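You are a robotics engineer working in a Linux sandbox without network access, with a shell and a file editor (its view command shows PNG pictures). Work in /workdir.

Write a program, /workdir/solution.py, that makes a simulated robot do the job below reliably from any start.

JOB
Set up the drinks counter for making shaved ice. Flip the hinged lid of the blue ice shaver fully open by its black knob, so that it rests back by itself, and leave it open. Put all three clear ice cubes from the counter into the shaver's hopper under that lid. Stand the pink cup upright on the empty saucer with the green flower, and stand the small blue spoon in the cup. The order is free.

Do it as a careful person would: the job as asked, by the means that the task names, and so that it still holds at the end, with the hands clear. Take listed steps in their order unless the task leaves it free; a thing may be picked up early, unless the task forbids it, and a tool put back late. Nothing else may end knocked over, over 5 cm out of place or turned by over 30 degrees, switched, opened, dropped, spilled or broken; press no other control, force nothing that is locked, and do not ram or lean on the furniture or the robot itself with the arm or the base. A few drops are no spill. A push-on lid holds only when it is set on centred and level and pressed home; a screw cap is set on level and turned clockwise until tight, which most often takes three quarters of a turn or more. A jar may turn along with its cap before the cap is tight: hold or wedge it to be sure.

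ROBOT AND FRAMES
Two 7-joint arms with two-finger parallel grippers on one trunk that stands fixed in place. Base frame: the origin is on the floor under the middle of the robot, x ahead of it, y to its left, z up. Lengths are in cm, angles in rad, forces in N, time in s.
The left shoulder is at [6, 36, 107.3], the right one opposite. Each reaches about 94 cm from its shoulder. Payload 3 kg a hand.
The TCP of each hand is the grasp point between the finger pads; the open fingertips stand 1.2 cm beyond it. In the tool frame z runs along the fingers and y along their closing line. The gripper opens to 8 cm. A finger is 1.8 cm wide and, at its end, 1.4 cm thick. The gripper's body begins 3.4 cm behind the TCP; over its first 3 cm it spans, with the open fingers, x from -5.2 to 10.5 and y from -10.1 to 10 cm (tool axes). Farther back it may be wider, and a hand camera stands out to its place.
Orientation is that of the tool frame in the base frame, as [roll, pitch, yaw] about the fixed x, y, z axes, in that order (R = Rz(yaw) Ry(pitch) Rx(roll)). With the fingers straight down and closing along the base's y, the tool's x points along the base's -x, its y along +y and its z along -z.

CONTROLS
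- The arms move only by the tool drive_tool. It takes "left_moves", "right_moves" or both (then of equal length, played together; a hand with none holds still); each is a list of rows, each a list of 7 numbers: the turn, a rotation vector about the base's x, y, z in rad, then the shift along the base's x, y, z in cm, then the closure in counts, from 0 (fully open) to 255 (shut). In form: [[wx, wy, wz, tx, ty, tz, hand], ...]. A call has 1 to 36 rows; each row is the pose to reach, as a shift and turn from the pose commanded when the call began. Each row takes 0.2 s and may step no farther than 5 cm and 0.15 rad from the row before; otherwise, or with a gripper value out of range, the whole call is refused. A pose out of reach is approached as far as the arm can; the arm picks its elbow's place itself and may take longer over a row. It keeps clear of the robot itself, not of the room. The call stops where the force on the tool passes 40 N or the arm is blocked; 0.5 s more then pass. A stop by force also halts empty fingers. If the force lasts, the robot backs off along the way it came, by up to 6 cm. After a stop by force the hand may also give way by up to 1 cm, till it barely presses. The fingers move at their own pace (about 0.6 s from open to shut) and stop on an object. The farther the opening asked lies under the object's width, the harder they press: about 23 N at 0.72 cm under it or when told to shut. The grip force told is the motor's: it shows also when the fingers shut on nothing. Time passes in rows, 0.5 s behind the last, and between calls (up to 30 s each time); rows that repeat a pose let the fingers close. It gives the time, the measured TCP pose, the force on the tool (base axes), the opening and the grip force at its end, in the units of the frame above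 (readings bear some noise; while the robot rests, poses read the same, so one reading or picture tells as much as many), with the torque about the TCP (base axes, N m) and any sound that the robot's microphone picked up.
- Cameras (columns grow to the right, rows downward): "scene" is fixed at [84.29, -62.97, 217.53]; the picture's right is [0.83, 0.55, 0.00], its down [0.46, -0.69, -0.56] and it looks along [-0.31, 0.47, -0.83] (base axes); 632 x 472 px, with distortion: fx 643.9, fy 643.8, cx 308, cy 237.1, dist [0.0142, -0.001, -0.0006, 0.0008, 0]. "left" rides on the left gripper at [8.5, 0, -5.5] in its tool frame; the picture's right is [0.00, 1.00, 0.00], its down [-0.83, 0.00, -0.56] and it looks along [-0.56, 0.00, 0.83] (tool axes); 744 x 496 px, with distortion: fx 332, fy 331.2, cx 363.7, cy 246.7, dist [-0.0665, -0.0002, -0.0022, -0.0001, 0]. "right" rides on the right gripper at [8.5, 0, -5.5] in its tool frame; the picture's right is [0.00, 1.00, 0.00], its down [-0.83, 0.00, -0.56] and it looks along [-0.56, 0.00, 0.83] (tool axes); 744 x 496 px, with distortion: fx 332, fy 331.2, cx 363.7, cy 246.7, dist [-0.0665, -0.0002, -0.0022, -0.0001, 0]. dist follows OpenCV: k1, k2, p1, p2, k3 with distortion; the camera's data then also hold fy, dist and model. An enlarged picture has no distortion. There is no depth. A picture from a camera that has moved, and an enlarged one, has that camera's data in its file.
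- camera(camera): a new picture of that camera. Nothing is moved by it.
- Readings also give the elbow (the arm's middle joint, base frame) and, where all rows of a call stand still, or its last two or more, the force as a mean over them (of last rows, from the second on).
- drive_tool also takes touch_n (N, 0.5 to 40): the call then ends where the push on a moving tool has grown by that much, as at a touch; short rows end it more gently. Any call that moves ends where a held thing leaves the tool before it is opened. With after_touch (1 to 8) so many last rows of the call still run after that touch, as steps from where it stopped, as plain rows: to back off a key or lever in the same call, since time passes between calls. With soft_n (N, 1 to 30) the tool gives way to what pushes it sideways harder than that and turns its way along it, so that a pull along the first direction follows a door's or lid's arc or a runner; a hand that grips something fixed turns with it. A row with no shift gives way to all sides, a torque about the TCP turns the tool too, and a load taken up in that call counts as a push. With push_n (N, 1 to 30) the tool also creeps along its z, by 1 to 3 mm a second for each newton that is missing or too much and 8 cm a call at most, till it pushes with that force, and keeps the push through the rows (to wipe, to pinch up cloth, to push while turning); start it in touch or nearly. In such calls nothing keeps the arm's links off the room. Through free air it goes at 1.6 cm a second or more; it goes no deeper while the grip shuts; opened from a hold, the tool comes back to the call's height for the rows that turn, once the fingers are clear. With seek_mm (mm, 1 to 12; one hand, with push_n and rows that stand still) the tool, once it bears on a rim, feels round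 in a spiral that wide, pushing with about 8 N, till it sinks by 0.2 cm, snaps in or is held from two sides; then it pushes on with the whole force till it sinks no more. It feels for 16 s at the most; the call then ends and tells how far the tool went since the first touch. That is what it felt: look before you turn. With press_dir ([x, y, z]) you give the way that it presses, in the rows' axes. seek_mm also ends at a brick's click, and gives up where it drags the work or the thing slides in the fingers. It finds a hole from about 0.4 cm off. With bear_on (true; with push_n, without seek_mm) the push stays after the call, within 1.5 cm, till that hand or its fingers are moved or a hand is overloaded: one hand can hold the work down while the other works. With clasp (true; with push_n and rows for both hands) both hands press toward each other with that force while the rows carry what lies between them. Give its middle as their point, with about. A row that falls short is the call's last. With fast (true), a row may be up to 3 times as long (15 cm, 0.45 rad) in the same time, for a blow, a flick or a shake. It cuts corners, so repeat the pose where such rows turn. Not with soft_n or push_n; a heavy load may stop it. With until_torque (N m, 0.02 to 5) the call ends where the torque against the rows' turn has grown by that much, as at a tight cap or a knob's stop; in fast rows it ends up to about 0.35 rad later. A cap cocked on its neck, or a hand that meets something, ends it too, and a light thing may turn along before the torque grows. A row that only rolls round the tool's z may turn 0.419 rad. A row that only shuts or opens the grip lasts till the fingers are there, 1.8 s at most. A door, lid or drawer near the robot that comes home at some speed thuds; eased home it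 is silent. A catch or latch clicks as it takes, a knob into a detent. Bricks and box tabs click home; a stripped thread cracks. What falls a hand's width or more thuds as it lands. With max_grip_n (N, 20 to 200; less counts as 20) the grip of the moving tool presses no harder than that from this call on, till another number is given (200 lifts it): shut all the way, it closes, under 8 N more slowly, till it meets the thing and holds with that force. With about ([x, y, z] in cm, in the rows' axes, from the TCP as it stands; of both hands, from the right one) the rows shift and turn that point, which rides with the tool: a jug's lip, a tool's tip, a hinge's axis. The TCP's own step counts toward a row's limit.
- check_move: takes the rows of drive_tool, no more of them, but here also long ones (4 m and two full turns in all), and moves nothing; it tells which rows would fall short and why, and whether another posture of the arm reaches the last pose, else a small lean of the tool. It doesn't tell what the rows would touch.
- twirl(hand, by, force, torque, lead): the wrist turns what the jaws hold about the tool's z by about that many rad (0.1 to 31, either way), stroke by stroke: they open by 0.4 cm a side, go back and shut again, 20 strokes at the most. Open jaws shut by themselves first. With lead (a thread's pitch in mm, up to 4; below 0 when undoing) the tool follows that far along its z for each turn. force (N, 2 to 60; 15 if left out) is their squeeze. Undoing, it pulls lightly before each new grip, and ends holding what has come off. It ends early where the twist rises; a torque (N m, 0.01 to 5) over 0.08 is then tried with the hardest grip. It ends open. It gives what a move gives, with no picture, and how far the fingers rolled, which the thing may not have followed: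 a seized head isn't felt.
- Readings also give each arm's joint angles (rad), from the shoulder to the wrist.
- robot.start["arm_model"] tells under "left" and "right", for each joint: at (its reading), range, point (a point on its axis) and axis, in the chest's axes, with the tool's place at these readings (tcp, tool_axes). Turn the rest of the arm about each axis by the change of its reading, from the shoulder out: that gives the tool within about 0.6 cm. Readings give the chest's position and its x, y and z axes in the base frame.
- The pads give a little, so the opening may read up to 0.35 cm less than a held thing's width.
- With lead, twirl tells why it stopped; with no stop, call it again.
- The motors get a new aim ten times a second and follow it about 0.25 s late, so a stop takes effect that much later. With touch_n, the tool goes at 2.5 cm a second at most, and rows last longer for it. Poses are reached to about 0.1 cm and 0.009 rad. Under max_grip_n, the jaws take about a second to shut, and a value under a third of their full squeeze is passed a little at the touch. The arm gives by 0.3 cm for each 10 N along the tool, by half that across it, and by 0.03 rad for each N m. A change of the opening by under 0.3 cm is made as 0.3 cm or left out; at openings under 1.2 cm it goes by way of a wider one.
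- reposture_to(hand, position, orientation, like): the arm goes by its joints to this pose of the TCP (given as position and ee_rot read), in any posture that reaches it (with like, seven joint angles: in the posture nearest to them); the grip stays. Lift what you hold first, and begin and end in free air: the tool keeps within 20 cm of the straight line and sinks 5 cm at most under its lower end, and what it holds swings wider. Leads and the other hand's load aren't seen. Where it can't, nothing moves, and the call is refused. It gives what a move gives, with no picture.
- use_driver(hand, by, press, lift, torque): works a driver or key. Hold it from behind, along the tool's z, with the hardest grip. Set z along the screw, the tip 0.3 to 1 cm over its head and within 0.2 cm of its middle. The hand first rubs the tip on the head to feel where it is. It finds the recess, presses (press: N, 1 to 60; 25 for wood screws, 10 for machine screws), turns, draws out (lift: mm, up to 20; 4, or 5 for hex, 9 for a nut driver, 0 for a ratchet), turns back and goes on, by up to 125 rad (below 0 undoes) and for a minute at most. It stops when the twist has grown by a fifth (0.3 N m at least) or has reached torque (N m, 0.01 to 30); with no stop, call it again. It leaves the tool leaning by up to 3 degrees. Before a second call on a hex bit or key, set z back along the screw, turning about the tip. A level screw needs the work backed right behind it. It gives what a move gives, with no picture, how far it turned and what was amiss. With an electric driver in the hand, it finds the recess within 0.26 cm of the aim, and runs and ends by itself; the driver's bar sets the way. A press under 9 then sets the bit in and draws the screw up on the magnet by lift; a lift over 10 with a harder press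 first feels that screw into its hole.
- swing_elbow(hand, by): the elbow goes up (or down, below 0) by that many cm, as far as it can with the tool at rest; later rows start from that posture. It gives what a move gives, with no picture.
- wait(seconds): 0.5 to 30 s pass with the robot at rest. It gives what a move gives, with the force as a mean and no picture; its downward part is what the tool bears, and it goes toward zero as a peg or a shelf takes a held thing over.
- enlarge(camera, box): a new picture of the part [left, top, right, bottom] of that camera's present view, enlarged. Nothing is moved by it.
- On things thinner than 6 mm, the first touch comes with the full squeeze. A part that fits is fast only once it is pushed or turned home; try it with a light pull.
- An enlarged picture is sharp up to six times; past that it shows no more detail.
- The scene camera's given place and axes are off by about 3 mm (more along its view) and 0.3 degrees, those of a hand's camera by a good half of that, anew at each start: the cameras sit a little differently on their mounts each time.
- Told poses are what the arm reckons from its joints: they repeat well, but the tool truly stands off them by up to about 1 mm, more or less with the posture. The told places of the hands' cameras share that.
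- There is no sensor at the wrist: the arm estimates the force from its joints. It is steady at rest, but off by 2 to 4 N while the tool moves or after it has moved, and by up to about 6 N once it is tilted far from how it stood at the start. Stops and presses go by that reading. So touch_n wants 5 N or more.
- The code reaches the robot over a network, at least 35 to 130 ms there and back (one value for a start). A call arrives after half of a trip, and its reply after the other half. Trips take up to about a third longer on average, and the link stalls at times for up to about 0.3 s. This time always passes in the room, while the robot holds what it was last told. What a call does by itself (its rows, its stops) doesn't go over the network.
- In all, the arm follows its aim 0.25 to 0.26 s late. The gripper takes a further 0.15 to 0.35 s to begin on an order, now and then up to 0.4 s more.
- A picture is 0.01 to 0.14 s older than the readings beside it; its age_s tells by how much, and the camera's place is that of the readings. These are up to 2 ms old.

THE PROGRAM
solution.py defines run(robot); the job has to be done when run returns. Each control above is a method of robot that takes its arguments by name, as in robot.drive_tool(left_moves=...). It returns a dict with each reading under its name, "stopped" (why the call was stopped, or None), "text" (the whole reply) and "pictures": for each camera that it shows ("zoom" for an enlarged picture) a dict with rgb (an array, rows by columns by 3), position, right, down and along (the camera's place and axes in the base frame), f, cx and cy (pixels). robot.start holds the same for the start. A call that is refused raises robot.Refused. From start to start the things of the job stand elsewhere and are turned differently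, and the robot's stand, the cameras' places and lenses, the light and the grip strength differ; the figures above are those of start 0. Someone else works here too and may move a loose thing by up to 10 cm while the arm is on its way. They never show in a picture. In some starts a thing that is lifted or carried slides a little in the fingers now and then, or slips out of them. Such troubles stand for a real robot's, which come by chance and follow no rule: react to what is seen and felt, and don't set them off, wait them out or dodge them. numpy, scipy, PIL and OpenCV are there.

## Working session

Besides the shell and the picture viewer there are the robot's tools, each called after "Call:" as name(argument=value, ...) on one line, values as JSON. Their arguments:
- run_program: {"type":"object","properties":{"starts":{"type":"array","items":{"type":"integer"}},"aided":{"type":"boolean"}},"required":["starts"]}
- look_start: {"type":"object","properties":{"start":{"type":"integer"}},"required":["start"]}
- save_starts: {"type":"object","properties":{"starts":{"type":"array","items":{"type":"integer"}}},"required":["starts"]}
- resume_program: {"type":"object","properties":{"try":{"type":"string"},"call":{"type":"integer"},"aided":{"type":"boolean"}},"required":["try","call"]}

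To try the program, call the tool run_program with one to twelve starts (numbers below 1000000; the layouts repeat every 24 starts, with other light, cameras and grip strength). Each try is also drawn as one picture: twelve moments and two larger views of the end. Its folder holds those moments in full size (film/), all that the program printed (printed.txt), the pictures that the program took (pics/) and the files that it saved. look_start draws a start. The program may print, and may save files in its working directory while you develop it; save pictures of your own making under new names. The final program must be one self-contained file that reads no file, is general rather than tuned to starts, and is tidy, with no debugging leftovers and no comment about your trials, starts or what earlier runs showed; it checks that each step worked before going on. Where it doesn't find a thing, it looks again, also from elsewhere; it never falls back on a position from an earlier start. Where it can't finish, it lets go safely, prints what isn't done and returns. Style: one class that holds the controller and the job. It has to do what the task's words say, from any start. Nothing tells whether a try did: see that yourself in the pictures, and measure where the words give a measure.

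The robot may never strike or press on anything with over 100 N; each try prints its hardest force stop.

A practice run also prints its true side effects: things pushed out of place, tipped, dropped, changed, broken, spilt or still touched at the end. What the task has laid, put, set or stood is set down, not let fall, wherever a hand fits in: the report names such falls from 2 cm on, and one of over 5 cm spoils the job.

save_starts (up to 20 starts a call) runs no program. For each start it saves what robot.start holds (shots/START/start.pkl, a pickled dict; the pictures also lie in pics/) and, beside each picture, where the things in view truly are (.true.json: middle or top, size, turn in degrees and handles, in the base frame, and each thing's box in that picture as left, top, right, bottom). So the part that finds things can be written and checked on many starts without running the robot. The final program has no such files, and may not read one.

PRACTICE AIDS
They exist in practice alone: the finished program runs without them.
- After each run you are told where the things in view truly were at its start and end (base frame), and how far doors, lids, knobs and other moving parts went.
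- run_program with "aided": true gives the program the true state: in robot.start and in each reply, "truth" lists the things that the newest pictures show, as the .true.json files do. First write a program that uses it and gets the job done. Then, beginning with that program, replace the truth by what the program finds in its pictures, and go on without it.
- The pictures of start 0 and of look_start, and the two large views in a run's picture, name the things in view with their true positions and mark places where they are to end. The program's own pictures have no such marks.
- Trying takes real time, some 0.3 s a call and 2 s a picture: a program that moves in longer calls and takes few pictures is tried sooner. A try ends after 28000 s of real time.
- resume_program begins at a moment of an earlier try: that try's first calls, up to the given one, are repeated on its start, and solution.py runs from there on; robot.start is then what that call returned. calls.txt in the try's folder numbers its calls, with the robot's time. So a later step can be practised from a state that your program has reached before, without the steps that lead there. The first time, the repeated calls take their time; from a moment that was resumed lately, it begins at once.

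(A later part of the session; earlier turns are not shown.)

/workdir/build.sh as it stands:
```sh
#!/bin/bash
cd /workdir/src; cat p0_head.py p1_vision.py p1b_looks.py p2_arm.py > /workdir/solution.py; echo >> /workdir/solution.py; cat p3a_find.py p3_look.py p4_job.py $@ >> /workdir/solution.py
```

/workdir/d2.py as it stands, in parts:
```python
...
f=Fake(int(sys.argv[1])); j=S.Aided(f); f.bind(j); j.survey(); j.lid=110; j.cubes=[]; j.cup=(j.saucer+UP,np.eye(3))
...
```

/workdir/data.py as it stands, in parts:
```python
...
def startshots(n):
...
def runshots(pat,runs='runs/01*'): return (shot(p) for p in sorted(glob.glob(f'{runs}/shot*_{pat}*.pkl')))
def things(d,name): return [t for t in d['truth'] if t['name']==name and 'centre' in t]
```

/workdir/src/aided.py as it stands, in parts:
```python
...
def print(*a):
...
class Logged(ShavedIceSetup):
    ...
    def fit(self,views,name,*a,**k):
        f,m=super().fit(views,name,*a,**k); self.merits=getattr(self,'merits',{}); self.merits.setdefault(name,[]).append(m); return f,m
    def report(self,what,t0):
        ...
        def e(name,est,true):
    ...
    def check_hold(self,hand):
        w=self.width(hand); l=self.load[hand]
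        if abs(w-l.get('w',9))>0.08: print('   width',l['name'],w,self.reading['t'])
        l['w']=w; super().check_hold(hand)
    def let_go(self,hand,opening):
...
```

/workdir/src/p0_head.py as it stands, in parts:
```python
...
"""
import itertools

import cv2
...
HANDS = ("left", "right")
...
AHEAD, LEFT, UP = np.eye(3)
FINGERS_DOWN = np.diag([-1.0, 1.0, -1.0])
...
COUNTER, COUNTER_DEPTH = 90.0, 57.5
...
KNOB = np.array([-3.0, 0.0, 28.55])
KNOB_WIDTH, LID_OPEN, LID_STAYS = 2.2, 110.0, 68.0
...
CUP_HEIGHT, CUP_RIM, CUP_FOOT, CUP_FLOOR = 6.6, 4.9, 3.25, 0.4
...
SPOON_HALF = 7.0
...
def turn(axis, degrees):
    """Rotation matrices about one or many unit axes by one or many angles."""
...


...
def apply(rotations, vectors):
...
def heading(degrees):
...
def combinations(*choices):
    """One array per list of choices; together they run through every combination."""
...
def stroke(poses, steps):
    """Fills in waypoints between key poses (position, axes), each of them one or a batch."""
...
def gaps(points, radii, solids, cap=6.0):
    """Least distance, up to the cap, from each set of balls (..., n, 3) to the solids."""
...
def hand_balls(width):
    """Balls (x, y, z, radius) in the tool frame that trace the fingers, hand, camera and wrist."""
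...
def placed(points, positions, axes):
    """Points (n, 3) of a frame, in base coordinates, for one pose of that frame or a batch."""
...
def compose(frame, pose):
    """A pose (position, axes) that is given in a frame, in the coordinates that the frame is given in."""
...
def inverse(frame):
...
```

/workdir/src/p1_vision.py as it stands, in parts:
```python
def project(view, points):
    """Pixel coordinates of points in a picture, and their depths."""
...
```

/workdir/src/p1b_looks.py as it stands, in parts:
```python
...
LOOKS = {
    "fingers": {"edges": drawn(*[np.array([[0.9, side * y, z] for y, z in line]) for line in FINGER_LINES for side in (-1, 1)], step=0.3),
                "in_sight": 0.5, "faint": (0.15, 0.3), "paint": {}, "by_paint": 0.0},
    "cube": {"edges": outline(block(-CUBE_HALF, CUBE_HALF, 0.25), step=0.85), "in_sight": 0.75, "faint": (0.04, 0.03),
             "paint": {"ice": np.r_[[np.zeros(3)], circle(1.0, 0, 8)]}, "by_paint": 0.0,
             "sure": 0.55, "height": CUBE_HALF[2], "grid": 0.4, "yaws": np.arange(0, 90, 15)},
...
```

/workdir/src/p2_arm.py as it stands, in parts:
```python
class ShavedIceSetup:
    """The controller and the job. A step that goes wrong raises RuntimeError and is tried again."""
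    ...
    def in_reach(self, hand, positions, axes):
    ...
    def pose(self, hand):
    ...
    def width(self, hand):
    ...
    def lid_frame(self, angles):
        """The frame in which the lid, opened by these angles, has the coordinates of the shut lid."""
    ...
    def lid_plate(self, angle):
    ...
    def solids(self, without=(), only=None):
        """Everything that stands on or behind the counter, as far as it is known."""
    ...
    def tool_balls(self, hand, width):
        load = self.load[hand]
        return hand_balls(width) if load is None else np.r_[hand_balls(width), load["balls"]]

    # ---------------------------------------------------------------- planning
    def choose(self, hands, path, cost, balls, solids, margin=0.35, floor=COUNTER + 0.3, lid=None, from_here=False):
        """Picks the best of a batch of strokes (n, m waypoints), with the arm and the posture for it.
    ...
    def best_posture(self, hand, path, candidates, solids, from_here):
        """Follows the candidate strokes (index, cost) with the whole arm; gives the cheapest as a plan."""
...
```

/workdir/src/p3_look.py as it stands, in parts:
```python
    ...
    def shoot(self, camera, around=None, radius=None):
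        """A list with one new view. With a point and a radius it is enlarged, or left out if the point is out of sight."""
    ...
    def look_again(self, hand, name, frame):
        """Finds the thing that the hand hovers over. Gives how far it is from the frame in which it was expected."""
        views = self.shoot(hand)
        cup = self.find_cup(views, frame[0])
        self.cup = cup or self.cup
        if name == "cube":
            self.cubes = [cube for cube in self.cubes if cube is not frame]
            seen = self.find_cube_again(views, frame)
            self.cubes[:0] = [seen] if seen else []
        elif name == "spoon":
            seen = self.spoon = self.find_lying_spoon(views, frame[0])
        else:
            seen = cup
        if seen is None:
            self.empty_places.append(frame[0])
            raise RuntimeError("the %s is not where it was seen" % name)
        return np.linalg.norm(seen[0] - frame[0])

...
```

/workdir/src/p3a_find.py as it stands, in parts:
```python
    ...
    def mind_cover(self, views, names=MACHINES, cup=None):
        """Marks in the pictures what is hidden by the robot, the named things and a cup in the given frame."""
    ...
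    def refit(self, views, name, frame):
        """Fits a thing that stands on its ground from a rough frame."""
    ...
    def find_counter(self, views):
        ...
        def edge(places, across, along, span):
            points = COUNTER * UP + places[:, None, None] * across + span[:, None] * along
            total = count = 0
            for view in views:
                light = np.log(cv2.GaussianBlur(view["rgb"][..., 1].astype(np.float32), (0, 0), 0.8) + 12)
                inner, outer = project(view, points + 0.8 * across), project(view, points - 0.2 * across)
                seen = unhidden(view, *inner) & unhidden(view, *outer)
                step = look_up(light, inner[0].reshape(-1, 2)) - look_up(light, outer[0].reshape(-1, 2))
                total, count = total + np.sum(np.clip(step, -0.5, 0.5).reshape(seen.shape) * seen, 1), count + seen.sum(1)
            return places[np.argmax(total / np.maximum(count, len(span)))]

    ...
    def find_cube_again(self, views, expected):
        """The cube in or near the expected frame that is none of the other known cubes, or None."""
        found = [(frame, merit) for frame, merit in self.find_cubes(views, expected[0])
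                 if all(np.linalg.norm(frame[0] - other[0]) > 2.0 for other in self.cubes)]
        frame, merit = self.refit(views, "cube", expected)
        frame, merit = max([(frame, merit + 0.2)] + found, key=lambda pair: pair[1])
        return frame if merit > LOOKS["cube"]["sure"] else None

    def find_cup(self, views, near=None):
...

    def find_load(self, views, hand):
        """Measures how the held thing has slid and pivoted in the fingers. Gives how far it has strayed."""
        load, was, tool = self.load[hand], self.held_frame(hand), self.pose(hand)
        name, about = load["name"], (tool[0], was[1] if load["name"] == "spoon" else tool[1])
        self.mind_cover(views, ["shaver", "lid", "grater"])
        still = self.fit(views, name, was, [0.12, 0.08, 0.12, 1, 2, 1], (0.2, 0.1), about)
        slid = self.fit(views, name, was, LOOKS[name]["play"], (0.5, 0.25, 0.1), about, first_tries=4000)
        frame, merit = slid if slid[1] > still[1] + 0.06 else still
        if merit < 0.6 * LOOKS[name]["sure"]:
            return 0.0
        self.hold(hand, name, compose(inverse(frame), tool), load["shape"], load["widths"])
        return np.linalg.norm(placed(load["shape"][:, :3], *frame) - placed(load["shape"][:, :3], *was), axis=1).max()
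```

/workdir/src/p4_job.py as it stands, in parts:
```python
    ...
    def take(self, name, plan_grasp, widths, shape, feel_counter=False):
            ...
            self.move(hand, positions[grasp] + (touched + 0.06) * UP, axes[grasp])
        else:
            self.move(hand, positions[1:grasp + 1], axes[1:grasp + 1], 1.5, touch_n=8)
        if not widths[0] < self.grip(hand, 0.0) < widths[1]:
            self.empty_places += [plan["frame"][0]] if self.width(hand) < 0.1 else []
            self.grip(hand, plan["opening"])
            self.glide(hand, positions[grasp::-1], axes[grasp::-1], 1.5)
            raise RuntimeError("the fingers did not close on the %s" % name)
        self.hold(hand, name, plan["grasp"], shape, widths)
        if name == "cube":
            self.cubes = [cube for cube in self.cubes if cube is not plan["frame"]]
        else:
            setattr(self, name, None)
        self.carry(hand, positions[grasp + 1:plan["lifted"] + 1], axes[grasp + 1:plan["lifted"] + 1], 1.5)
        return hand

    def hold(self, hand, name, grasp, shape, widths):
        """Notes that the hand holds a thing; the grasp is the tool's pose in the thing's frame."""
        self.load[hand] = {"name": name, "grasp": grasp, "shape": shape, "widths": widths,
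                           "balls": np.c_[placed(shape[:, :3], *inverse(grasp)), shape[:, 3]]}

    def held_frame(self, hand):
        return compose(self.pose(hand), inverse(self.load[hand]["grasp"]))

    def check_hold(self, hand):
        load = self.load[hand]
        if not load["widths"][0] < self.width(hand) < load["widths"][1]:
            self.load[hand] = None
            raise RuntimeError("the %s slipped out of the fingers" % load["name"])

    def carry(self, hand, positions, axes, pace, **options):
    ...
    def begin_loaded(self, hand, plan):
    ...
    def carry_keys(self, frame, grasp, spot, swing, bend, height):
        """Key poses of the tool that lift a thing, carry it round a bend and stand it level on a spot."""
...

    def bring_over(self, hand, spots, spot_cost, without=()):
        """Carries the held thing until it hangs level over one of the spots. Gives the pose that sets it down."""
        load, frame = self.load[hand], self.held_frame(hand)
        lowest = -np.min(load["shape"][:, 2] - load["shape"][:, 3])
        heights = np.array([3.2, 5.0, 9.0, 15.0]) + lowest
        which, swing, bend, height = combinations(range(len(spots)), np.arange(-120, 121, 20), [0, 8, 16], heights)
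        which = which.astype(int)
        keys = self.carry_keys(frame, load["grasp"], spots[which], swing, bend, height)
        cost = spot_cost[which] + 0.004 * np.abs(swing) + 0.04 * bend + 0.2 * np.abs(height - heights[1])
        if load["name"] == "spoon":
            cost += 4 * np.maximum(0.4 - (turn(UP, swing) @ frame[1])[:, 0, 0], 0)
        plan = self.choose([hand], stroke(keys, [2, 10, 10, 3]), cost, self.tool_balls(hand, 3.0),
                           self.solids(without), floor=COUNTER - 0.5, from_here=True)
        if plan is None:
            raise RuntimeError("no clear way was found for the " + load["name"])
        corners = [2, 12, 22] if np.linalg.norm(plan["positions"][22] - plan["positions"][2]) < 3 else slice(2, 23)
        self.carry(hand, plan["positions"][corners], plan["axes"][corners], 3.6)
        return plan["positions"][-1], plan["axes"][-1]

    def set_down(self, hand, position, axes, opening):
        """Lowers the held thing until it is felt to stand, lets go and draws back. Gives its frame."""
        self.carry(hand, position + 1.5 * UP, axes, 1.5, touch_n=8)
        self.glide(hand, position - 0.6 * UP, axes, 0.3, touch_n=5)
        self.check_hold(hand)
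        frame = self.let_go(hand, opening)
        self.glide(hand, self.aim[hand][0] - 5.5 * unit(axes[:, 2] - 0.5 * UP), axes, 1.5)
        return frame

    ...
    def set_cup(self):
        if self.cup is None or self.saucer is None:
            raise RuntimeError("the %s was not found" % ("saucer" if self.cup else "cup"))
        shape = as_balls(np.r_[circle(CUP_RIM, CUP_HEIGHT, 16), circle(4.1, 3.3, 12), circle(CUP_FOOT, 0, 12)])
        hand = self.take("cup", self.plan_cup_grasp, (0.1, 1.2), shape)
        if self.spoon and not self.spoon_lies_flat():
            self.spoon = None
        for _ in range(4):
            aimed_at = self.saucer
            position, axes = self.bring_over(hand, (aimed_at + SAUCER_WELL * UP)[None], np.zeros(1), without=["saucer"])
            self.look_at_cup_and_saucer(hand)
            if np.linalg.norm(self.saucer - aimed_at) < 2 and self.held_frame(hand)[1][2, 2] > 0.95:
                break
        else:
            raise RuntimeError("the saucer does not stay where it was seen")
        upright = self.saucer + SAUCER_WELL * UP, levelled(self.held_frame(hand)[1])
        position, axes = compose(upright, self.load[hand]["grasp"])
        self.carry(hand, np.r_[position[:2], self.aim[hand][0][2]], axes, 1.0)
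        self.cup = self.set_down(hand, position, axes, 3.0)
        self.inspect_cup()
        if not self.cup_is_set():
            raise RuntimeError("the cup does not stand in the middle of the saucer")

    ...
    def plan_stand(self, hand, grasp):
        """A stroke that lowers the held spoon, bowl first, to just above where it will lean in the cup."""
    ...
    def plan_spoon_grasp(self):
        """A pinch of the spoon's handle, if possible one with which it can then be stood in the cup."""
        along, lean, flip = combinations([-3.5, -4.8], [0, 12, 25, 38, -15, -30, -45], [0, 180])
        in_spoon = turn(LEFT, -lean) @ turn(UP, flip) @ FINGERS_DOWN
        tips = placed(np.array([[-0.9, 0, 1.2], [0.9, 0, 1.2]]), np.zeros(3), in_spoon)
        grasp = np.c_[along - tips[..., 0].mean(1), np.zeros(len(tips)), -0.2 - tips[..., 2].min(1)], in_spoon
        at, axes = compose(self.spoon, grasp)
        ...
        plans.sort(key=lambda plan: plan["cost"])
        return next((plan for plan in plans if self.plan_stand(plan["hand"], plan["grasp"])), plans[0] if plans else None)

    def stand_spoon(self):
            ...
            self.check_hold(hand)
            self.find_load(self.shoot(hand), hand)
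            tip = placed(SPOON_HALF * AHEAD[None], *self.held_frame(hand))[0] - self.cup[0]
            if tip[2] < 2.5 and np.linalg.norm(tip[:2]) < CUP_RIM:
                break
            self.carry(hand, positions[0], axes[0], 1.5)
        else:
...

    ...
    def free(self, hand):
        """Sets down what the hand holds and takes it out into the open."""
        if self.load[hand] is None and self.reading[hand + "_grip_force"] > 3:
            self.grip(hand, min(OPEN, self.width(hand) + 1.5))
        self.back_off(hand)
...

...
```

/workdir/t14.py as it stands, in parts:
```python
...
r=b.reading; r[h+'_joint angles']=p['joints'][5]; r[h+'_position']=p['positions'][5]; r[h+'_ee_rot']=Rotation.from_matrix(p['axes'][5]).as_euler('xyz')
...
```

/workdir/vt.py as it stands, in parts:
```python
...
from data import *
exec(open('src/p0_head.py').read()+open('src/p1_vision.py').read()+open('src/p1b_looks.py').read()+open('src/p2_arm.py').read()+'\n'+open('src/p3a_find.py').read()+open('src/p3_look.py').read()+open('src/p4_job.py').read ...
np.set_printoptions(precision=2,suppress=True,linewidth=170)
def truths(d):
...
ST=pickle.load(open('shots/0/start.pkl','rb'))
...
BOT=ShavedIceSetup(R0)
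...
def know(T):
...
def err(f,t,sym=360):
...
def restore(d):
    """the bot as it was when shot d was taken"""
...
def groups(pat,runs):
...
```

View /workdir/v/a.png

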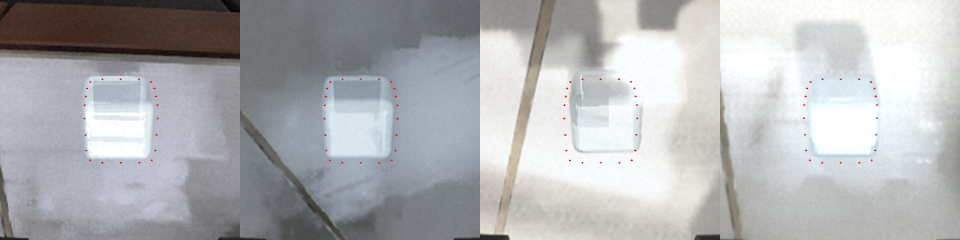

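```bash
cd /workdir && cat > ed.py <<'E'
def edit(p,*pairs):
    p='/workdir/src/'+p; s=open(p).read()
    for a,b in zip(pairs[::2],pairs[1::2]):
        if isinstance(a,tuple):
            i=s.index(a[0]); j=s.index(a[1],i) if a[1] else len(s); s=s[:i]+b+s[j:]
        else:
            assert s.count(a)==1,(s.count(a),a); s=s.replace(a,b)
    open(p,'w').write(s)
E
python3 - <<'E'
from ed import edit
edit('p3a_find.py',
("    def find_load(self",None),'''    def find_load(self, views, hand):
        """Measures how the held thing sits in the fingers. Gives how far that is from what was assumed.

        Only a much better match counts as a sign that it has slid or pivoted since it was gripped.
        """
        load, assumed, tool = self.load[hand], self.held_frame(hand), self.pose(hand)
        name, as_gripped = load["name"], compose(tool, inverse(load["first_grasp"]))
        about = tool[0], as_gripped[1] if name == "spoon" else tool[1]
        self.mind_cover(views, ["shaver", "lid", "grater"])
        still = self.fit(views, name, as_gripped, [0.12, 0.08, 0.12, 1, 2, 1], (0.2, 0.1), about)
        slid = self.fit(views, name, as_gripped, LOOKS[name]["play"], (0.5, 0.25, 0.1), about, first_tries=4000)
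        if slid[1] > max(still[1] + 0.15, LOOKS[name]["sure"] + 0.1):
            frame = slid[0]
        else:
            frame = still[0] if still[1] > LOOKS[name]["sure"] else as_gripped
        load["grasp"] = compose(inverse(frame), tool)
        return np.linalg.norm(placed(load["shape"][:, :3], *frame) - placed(load["shape"][:, :3], *assumed), axis=1).max()

''',
'''        frame, merit = self.refit(views, "cube", expected)
        frame, merit = max([(frame, merit + 0.2)] + found, key=lambda pair: pair[1])
''','''        frame, merit = self.refit(views, "cube up close", expected)
        frame, merit = max([(frame, merit + 0.1)] + found, key=lambda pair: pair[1])
''',
"project(view, points + 0.8 * across), project(view, points - 0.2 * across)","project(view, points + 1.3 * across), project(view, points + 0.3 * across)")
edit('p1b_looks.py','''}


''','''}
LOOKS["cube up close"] = dict(LOOKS["cube"], paint={})


''') if False else None
s=open('src/p1b_looks.py').read().rstrip()+'\nLOOKS["cube up close"] = dict(LOOKS["cube"], paint={})\n\n\n'; open('src/p1b_looks.py','w').write(s)
edit('p2_arm.py',
'''        load = self.load[hand]
        return hand_balls(width) if load is None else np.r_[hand_balls(width), load["balls"]]
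''','''        """Balls round the hand and what it holds."""
        load = self.load[hand]
        if load is None:
            return hand_balls(width)
        return np.r_[hand_balls(width), np.c_[placed(load["shape"][:, :3], *inverse(load["grasp"])), load["shape"][:, 3]]]
''')
edit('p3_look.py',
'''        cup = self.find_cup(views, frame[0])
        self.cup = cup or self.cup
''','',
'''            seen = cup
''','''            seen = self.find_cup(views, frame[0])
            self.cup = seen or self.cup
''')
edit('p4_job.py',
'''        self.hold(hand, name, plan["grasp"], shape, widths)
''','''        self.load[hand] = {"name": name, "shape": shape, "widths": widths, "grasp": plan["grasp"], "first_grasp": plan["grasp"]}
''',
("    def hold(self, hand","    def held_frame"),'',
'''    def held_frame(self, hand):
''','''    def held_frame(self, hand):
        """Where the held thing is; a grasp is the tool's pose in the thing's frame."""
''',
("    def bring_over(self","    def set_down"),'''    def bring_over(self, hand, spots, spot_cost, without=()):
        """Carries the held thing until it hangs level over one of the spots. Gives the pose that sets it down.

        The thing stays low and level on the way, unless the arm has to change its posture to get there.
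        """
        load, frame = self.load[hand], self.held_frame(hand)
        lowest = -np.min(load["shape"][:, 2] - load["shape"][:, 3])
        heights = np.array([3.2, 5.0, 9.0, 15.0]) + lowest
        which, swing, bend, height = combinations(range(len(spots)), np.arange(-180, 180, 10), [0, 8, 16], heights)
        which = which.astype(int)
        keys = self.carry_keys(frame, load["grasp"], spots[which], swing, bend, height)
        cost = spot_cost[which] + 0.004 * np.abs(swing) + 0.04 * bend + 0.2 * np.abs(height - heights[1])
        if load["name"] == "spoon":
            cost += 4 * np.maximum(0.7 - (turn(UP, swing) @ frame[1])[:, 0, 0], 0)
        clearance = {"balls": self.tool_balls(hand, 3.0), "solids": self.solids(without), "floor": COUNTER - 0.5}
        plan = self.choose([hand], stroke(keys, [2, 10, 10, 3]), cost, from_here=True, **clearance)
        if plan:
            corners = [2, 12, 22] if np.linalg.norm(plan["positions"][22] - plan["positions"][2]) < 3 else slice(2, 23)
            self.carry(hand, plan["positions"][corners], plan["axes"][corners], 3.6)
        else:
            usable = (bend == 0) & (height > heights[0])
            positions, axes = stroke(keys[3:], [3])
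            plan = self.choose([hand], (positions[usable], axes[usable]), cost[usable], **clearance)
            self.begin_loaded(hand, plan)
        return plan["positions"][-1], plan["axes"][-1]

''',
"if np.linalg.norm(self.saucer - aimed_at) < 2 and","if np.linalg.norm(self.saucer - aimed_at) < 1 and",
'''        return next((plan for plan in plans if self.plan_stand(plan["hand"], plan["grasp"])), plans[0] if plans else None)
''','''        stands = ((plan, self.plan_stand(plan["hand"], plan["grasp"])) for plan in plans)
        fitting = list(itertools.islice(((plan["cost"] + stand["cost"], plan) for plan, stand in stands if stand), 5))
        return min(fitting, key=lambda pair: pair[0])[1] if fitting else next(iter(plans), None)
''',
'''            self.find_load(self.shoot(hand), hand)
            tip = placed(SPOON_HALF * AHEAD[None], *self.held_frame(hand))[0] - self.cup[0]
            if tip[2] < 2.5 and np.linalg.norm(tip[:2]) < CUP_RIM:
                break
''','''            tip = placed(SPOON_HALF * AHEAD[None], *self.held_frame(hand))[0]
            if tip[2] < self.cup[0][2] + 2.5:
                break
''',
'''    def check_hold(self, hand):
        load = self.load[hand]
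        if not load["widths"][0] < self.width(hand) < load["widths"][1]:
            self.load[hand] = None
            raise RuntimeError("the %s slipped out of the fingers" % load["name"])
''','''    def check_hold(self, hand):
        load = self.load[hand]
        if load and not load["widths"][0] < self.width(hand) < load["widths"][1]:
            self.load[hand] = None
            raise RuntimeError("the %s slipped out of the fingers" % load["name"])
''',
'''        if self.load[hand] is None and self.reading[hand + "_grip_force"] > 3:
''','''        with contextlib.suppress(RuntimeError):
            self.check_hold(hand)
        if self.load[hand] is None and self.reading[hand + "_grip_force"] > 3:
''')
edit('p0_head.py','import itertools\n','import contextlib\nimport itertools\n')
edit('aided.py','''        w=self.width(hand); l=self.load[hand]
''','''        w=self.width(hand); l=self.load[hand]
        if not l: return
''',"self.merits.setdefault(name,[])","self.merits.setdefault(name.split()[0],[])")
E
cat > t15.py <<'E'
from vt import *
R=[]; rng=np.random.default_rng(0)
for d in list(runshots('look_again','runs/011_*')):
    if not d['state']['cubes'] or d['state']['loaded']>=3: continue
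    v=restore(d); b=BOT; e=b.cubes[0]; b.mind_cover([v],cup=b.cup); f,m=b.refit([v],'cube up close',e); T=truths(d).get('cube',[])
    t=min(T,key=lambda t:np.linalg.norm(t[0]-e[0])); fa=[]
    for k in range(4):
        g=(e[0]+heading(rng.uniform(0,360))*rng.uniform(3,6),e[1])
        if min(np.linalg.norm(g[0]-x[0]) for x in T)>2.9: fa.append(b.refit([v],'cube up close',g)[1])
    R.append((m,np.linalg.norm(t[0]-f[0]),abs(err(f,t,90)[2]),max(fa)))
R=np.array(R); print(np.sort(R[:,0])[:6],np.sort(R[:,1])[-4:],np.sort(R[:,2])[-4:],np.sort(R[:,3])[-8:])
E
python3 t15.py; python3 t14.py 2>&1 | tail -3
```

```text
[0.33 0.42 0.47 0.51 0.52 0.52] [0.17 0.2  0.22 0.26] [1.46 1.74 3.59 4.26] [0.31 0.32 0.32 0.34 0.37 0.38 0.4  0.42]
    b.hold(h,'cup',p['grasp'],shape,(0.1,1.2)); b.cup=None
    ^^^^^^
AttributeError: 'ShavedIceSetup' object has no attribute 'hold'
```

```bash
cd /workdir && cat > t15.py <<'E'
from vt import *
R=[]; rng=np.random.default_rng(0)
for d in list(runshots('look_again','runs/011_*')):
    if not d['state']['cubes'] or d['state']['loaded']>=3: continue
    v=restore(d); b=BOT; e=b.cubes[0]; b.mind_cover([v],cup=b.cup); T=truths(d).get('cube',[])
    t=min(T,key=lambda t:np.linalg.norm(t[0]-e[0])); row=[]
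    G=[(e[0]+heading(rng.uniform(0,360))*rng.uniform(3,6),e[1]) for k in range(4)]; G=[g for g in G if min(np.linalg.norm(g[0]-x[0]) for x in T)>2.9]
    for name,bl in (('cube',(.16,.08,.04)),('cube up close',(.16,.1)),('cube up close',(.2,.15)),('cube',(.2,.12))):
        F=lambda g:b.fit([v],name,g,[.24,.24,0,0,0,7],bl); f,m=F(e)
        row.append((m,np.linalg.norm(t[0]-f[0]),abs(err(f,t,90)[2]),max(F(g)[1] for g in G)))
    R.append(row)
for R in np.array(R).transpose(1,0,2): print(np.sort(R[:,0])[:6],np.sort(R[:,1])[-3:],np.sort(R[:,2])[-3:],np.sort(R[:,3])[-6:])
E
python3 t15.py
```

```text
[0.34 0.44 0.59 0.6  0.62 0.66] [0.15 0.18 0.2 ] [1.67 1.75 4.16] [0.41 0.42 0.45 0.47 0.49 0.49]
[0.43 0.45 0.49 0.55 0.57 0.57] [0.15 0.16 0.19] [1.2  1.78 2.14] [0.34 0.34 0.34 0.36 0.37 0.4 ]
[0.36 0.44 0.44 0.5  0.5  0.51] [0.24 0.27 0.31] [1.85 2.15 3.2 ] [0.36 0.36 0.37 0.38 0.44 0.45]
[0.39 0.48 0.55 0.56 0.58 0.66] [0.17 0.18 0.19] [2.16 2.44 2.76] [0.43 0.44 0.44 0.44 0.52 0.54]
```

```bash
cd /workdir && python3 - <<'E'
from ed import edit
edit('p3a_find.py','''        frame, merit = self.refit(views, "cube up close", expected)
        frame, merit = max([(frame, merit + 0.1)] + found''','''        frame, merit = self.fit(views, "cube up close", expected, [0.25, 0.25, 0, 0, 0, 7], (0.16, 0.1))
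        frame, merit = max([(frame, merit + 0.18)] + found''')
E
sed -i "s/b.hold(h,'cup',p\['grasp'\],shape,(0.1,1.2))/b.load[h]=dict(name='cup',grasp=p['grasp'],first_grasp=p['grasp'],shape=shape,widths=(0.1,1.2))/" t14.py; python3 t14.py 2>&1 | tail -4
cat > t16.py <<'E'
from vt import *
for pat,name,tn in (('look_at_spoon','spoon','enamel spoon'),('look_at_cup','cup','sundae cup')):
  first={}
  for ds in groups(pat,'runs/011_*'):
    run=ds[0]['path'][5:16]; vs=[restore(d) for d in ds]; h=ds[0]['camera']; b=BOT; L=b.load[h]
    if run in first and run[-2:]!='53': continue
    first[run]=1; L['first_grasp']=L['grasp']; t=things(ds[0],tn)[0]; M=[]; of=ShavedIceSetup.fit
    def F(*a,**k): r=of(b,*a,**k); M.append(round(float(r[1]),2)); return r
    b.fit=F; off=b.find_load(vs,h); f=b.held_frame(h); print(run[-2:],name,M,'off %.1f'%off,'e %.1f'%np.linalg.norm(f[0]+(3.3*f[1][:,2] if name=='cup' else 0)-t['centre']),end=' | ')
  print()
E
python3 t16.py
```

```text
[ 64.69  29.91 105.5 ] 429 22 -0.8673462867736816
[ 64.89  29.92 110.35] 204 22 3.032658338546753
[ 25.47 -44.02 150.82] 108 0 6.0
RuntimeError('the cup slipped out of the fingers')
48 spoon [0.79, 0.78] off 0.1 e 0.1 | 49 spoon [0.88, 0.89] off 0.2 e 0.1 | 50 spoon [0.6, 0.64] off 0.5 e 0.5 | 51 spoon [0.72, 0.73] off 0.3 e 0.2 | 52 spoon [0.65, 0.64] off 0.5 e 0.2 | 53 spoon [0.59, 0.58] off 0.3 e 0.2 | 53 spoon [0.29, 0.31] off 0.0 e 0.3 | 54 spoon [0.6, 0.62] off 0.2 e 0.2 | 55 spoon [0.67, 0.66] off 0.9 e 0.3 | 56 spoon [0.87, 0.87] off 0.2 e 0.1 | 57 spoon [0.64, 0.66] off 0.2 e 0.1 | 58 spoon [0.74, 0.65] off 0.5 e 0.2 | 59 spoon [0.72, 0.65] off 0.5 e 0.4 | 
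48 cup [0.75, 0.74] off 0.8 e 0.1 | 49 cup [0.73, 0.74] off 0.5 e 0.1 | 50 cup [0.7, 0.7] off 0.4 e 0.0 | 51 cup [0.74, 0.73] off 0.3 e 0.1 | 52 cup [0.81, 0.81] off 0.3 e 0.1 | 53 cup [0.77, 0.76] off 0.3 e 0.1 | 54 cup [0.75, 0.75] off 0.4 e 0.1 | 55 cup [0.76, 0.75] off 0.3 e 0.0 | 56 cup [0.74, 0.77] off 0.4 e 0.1 | 57 cup [0.69, 0.7] off 0.4 e 0.2 | 58 cup [0.77, 0.76] off 0.8 e 0.1 | 59 cup [0.8, 0.77] off 0.5 e 0.1 | 
```

```bash
cd /workdir && ./build.sh aided.py && cat > k2.py <<'E'
from vt import *
import sys
FR={74.7:31.5,69.7:31.5,74.3:31.5,68.6:26.5,70.0:36.5,63.5:21.5,68.2:26.5,69.4:26.5,78.8:36.5,78.0:36.5,68.9:26.5}
seen=set(); rng=np.random.default_rng(0)
for n in range(24):
    T={k:v for d in startshots(n) for k,v in truths(d).items()}; f=T['shaver'][0][0].round(1); key=tuple(f)
    if key in seen or f[0]<64: continue
    seen.add(key); b=know(T); b.reading=ST; x=f[0]; b.front=x-28.5 if abs(x/5-round(x/5))<0.01 and x<67 else FR[round(x,1)]; b.end=f[1]-22
    o='%d %s front %.1f:'%(n,f[:2],b.front)
    for ang in (80,90,100,105,110):
        b.lid=float(ang); N=60000; u=rng.uniform
        bearing,lean,flip,roll=u(-180,180,N),u(30,125,N),180.*rng.integers(2,size=N),u(-20,20,N)
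        in_lid=turn(UP,bearing)@turn(LEFT,-lean)@turn(UP,flip+roll)@FINGERS_DOWN
        off=np.c_[u(-.6,.6,N),np.zeros(N),u(-0.3,0.8,N)]
        p,a=compose(b.lid_frame(float(ang)),(KNOB-apply(in_lid,off),in_lid))
        balls=hand_balls(KNOB_WIDTH+1.0); S=b.solids(without=['lid'])+[b.lid_plate(float(ang))]; res=''
        for h in HANDS:
            ok=np.flatnonzero(b.in_reach(h,p,a))
            if len(ok): ok=ok[gaps(placed(balls[:,:3],p[ok],a[ok]),balls[:,3],S)>0.2]
            pl=b.best_posture(h,(p[:,None],a[:,None]),[(i,0.0) for i in ok[:150]],S,False) if len(ok) else None
            if pl: i=pl['index']; res+=' %s%d(b%d l%d r%d)'%(h[0],len(ok),bearing[i],lean[i],roll[i])
        o+='\n     %d:'%ang+res
    print(o,flush=True)
E
OMP_NUM_THREADS=1 OPENBLAS_NUM_THREADS=1 nohup python3 k2.py > k2.out 2>&1 &
```

```text
(no output)
```

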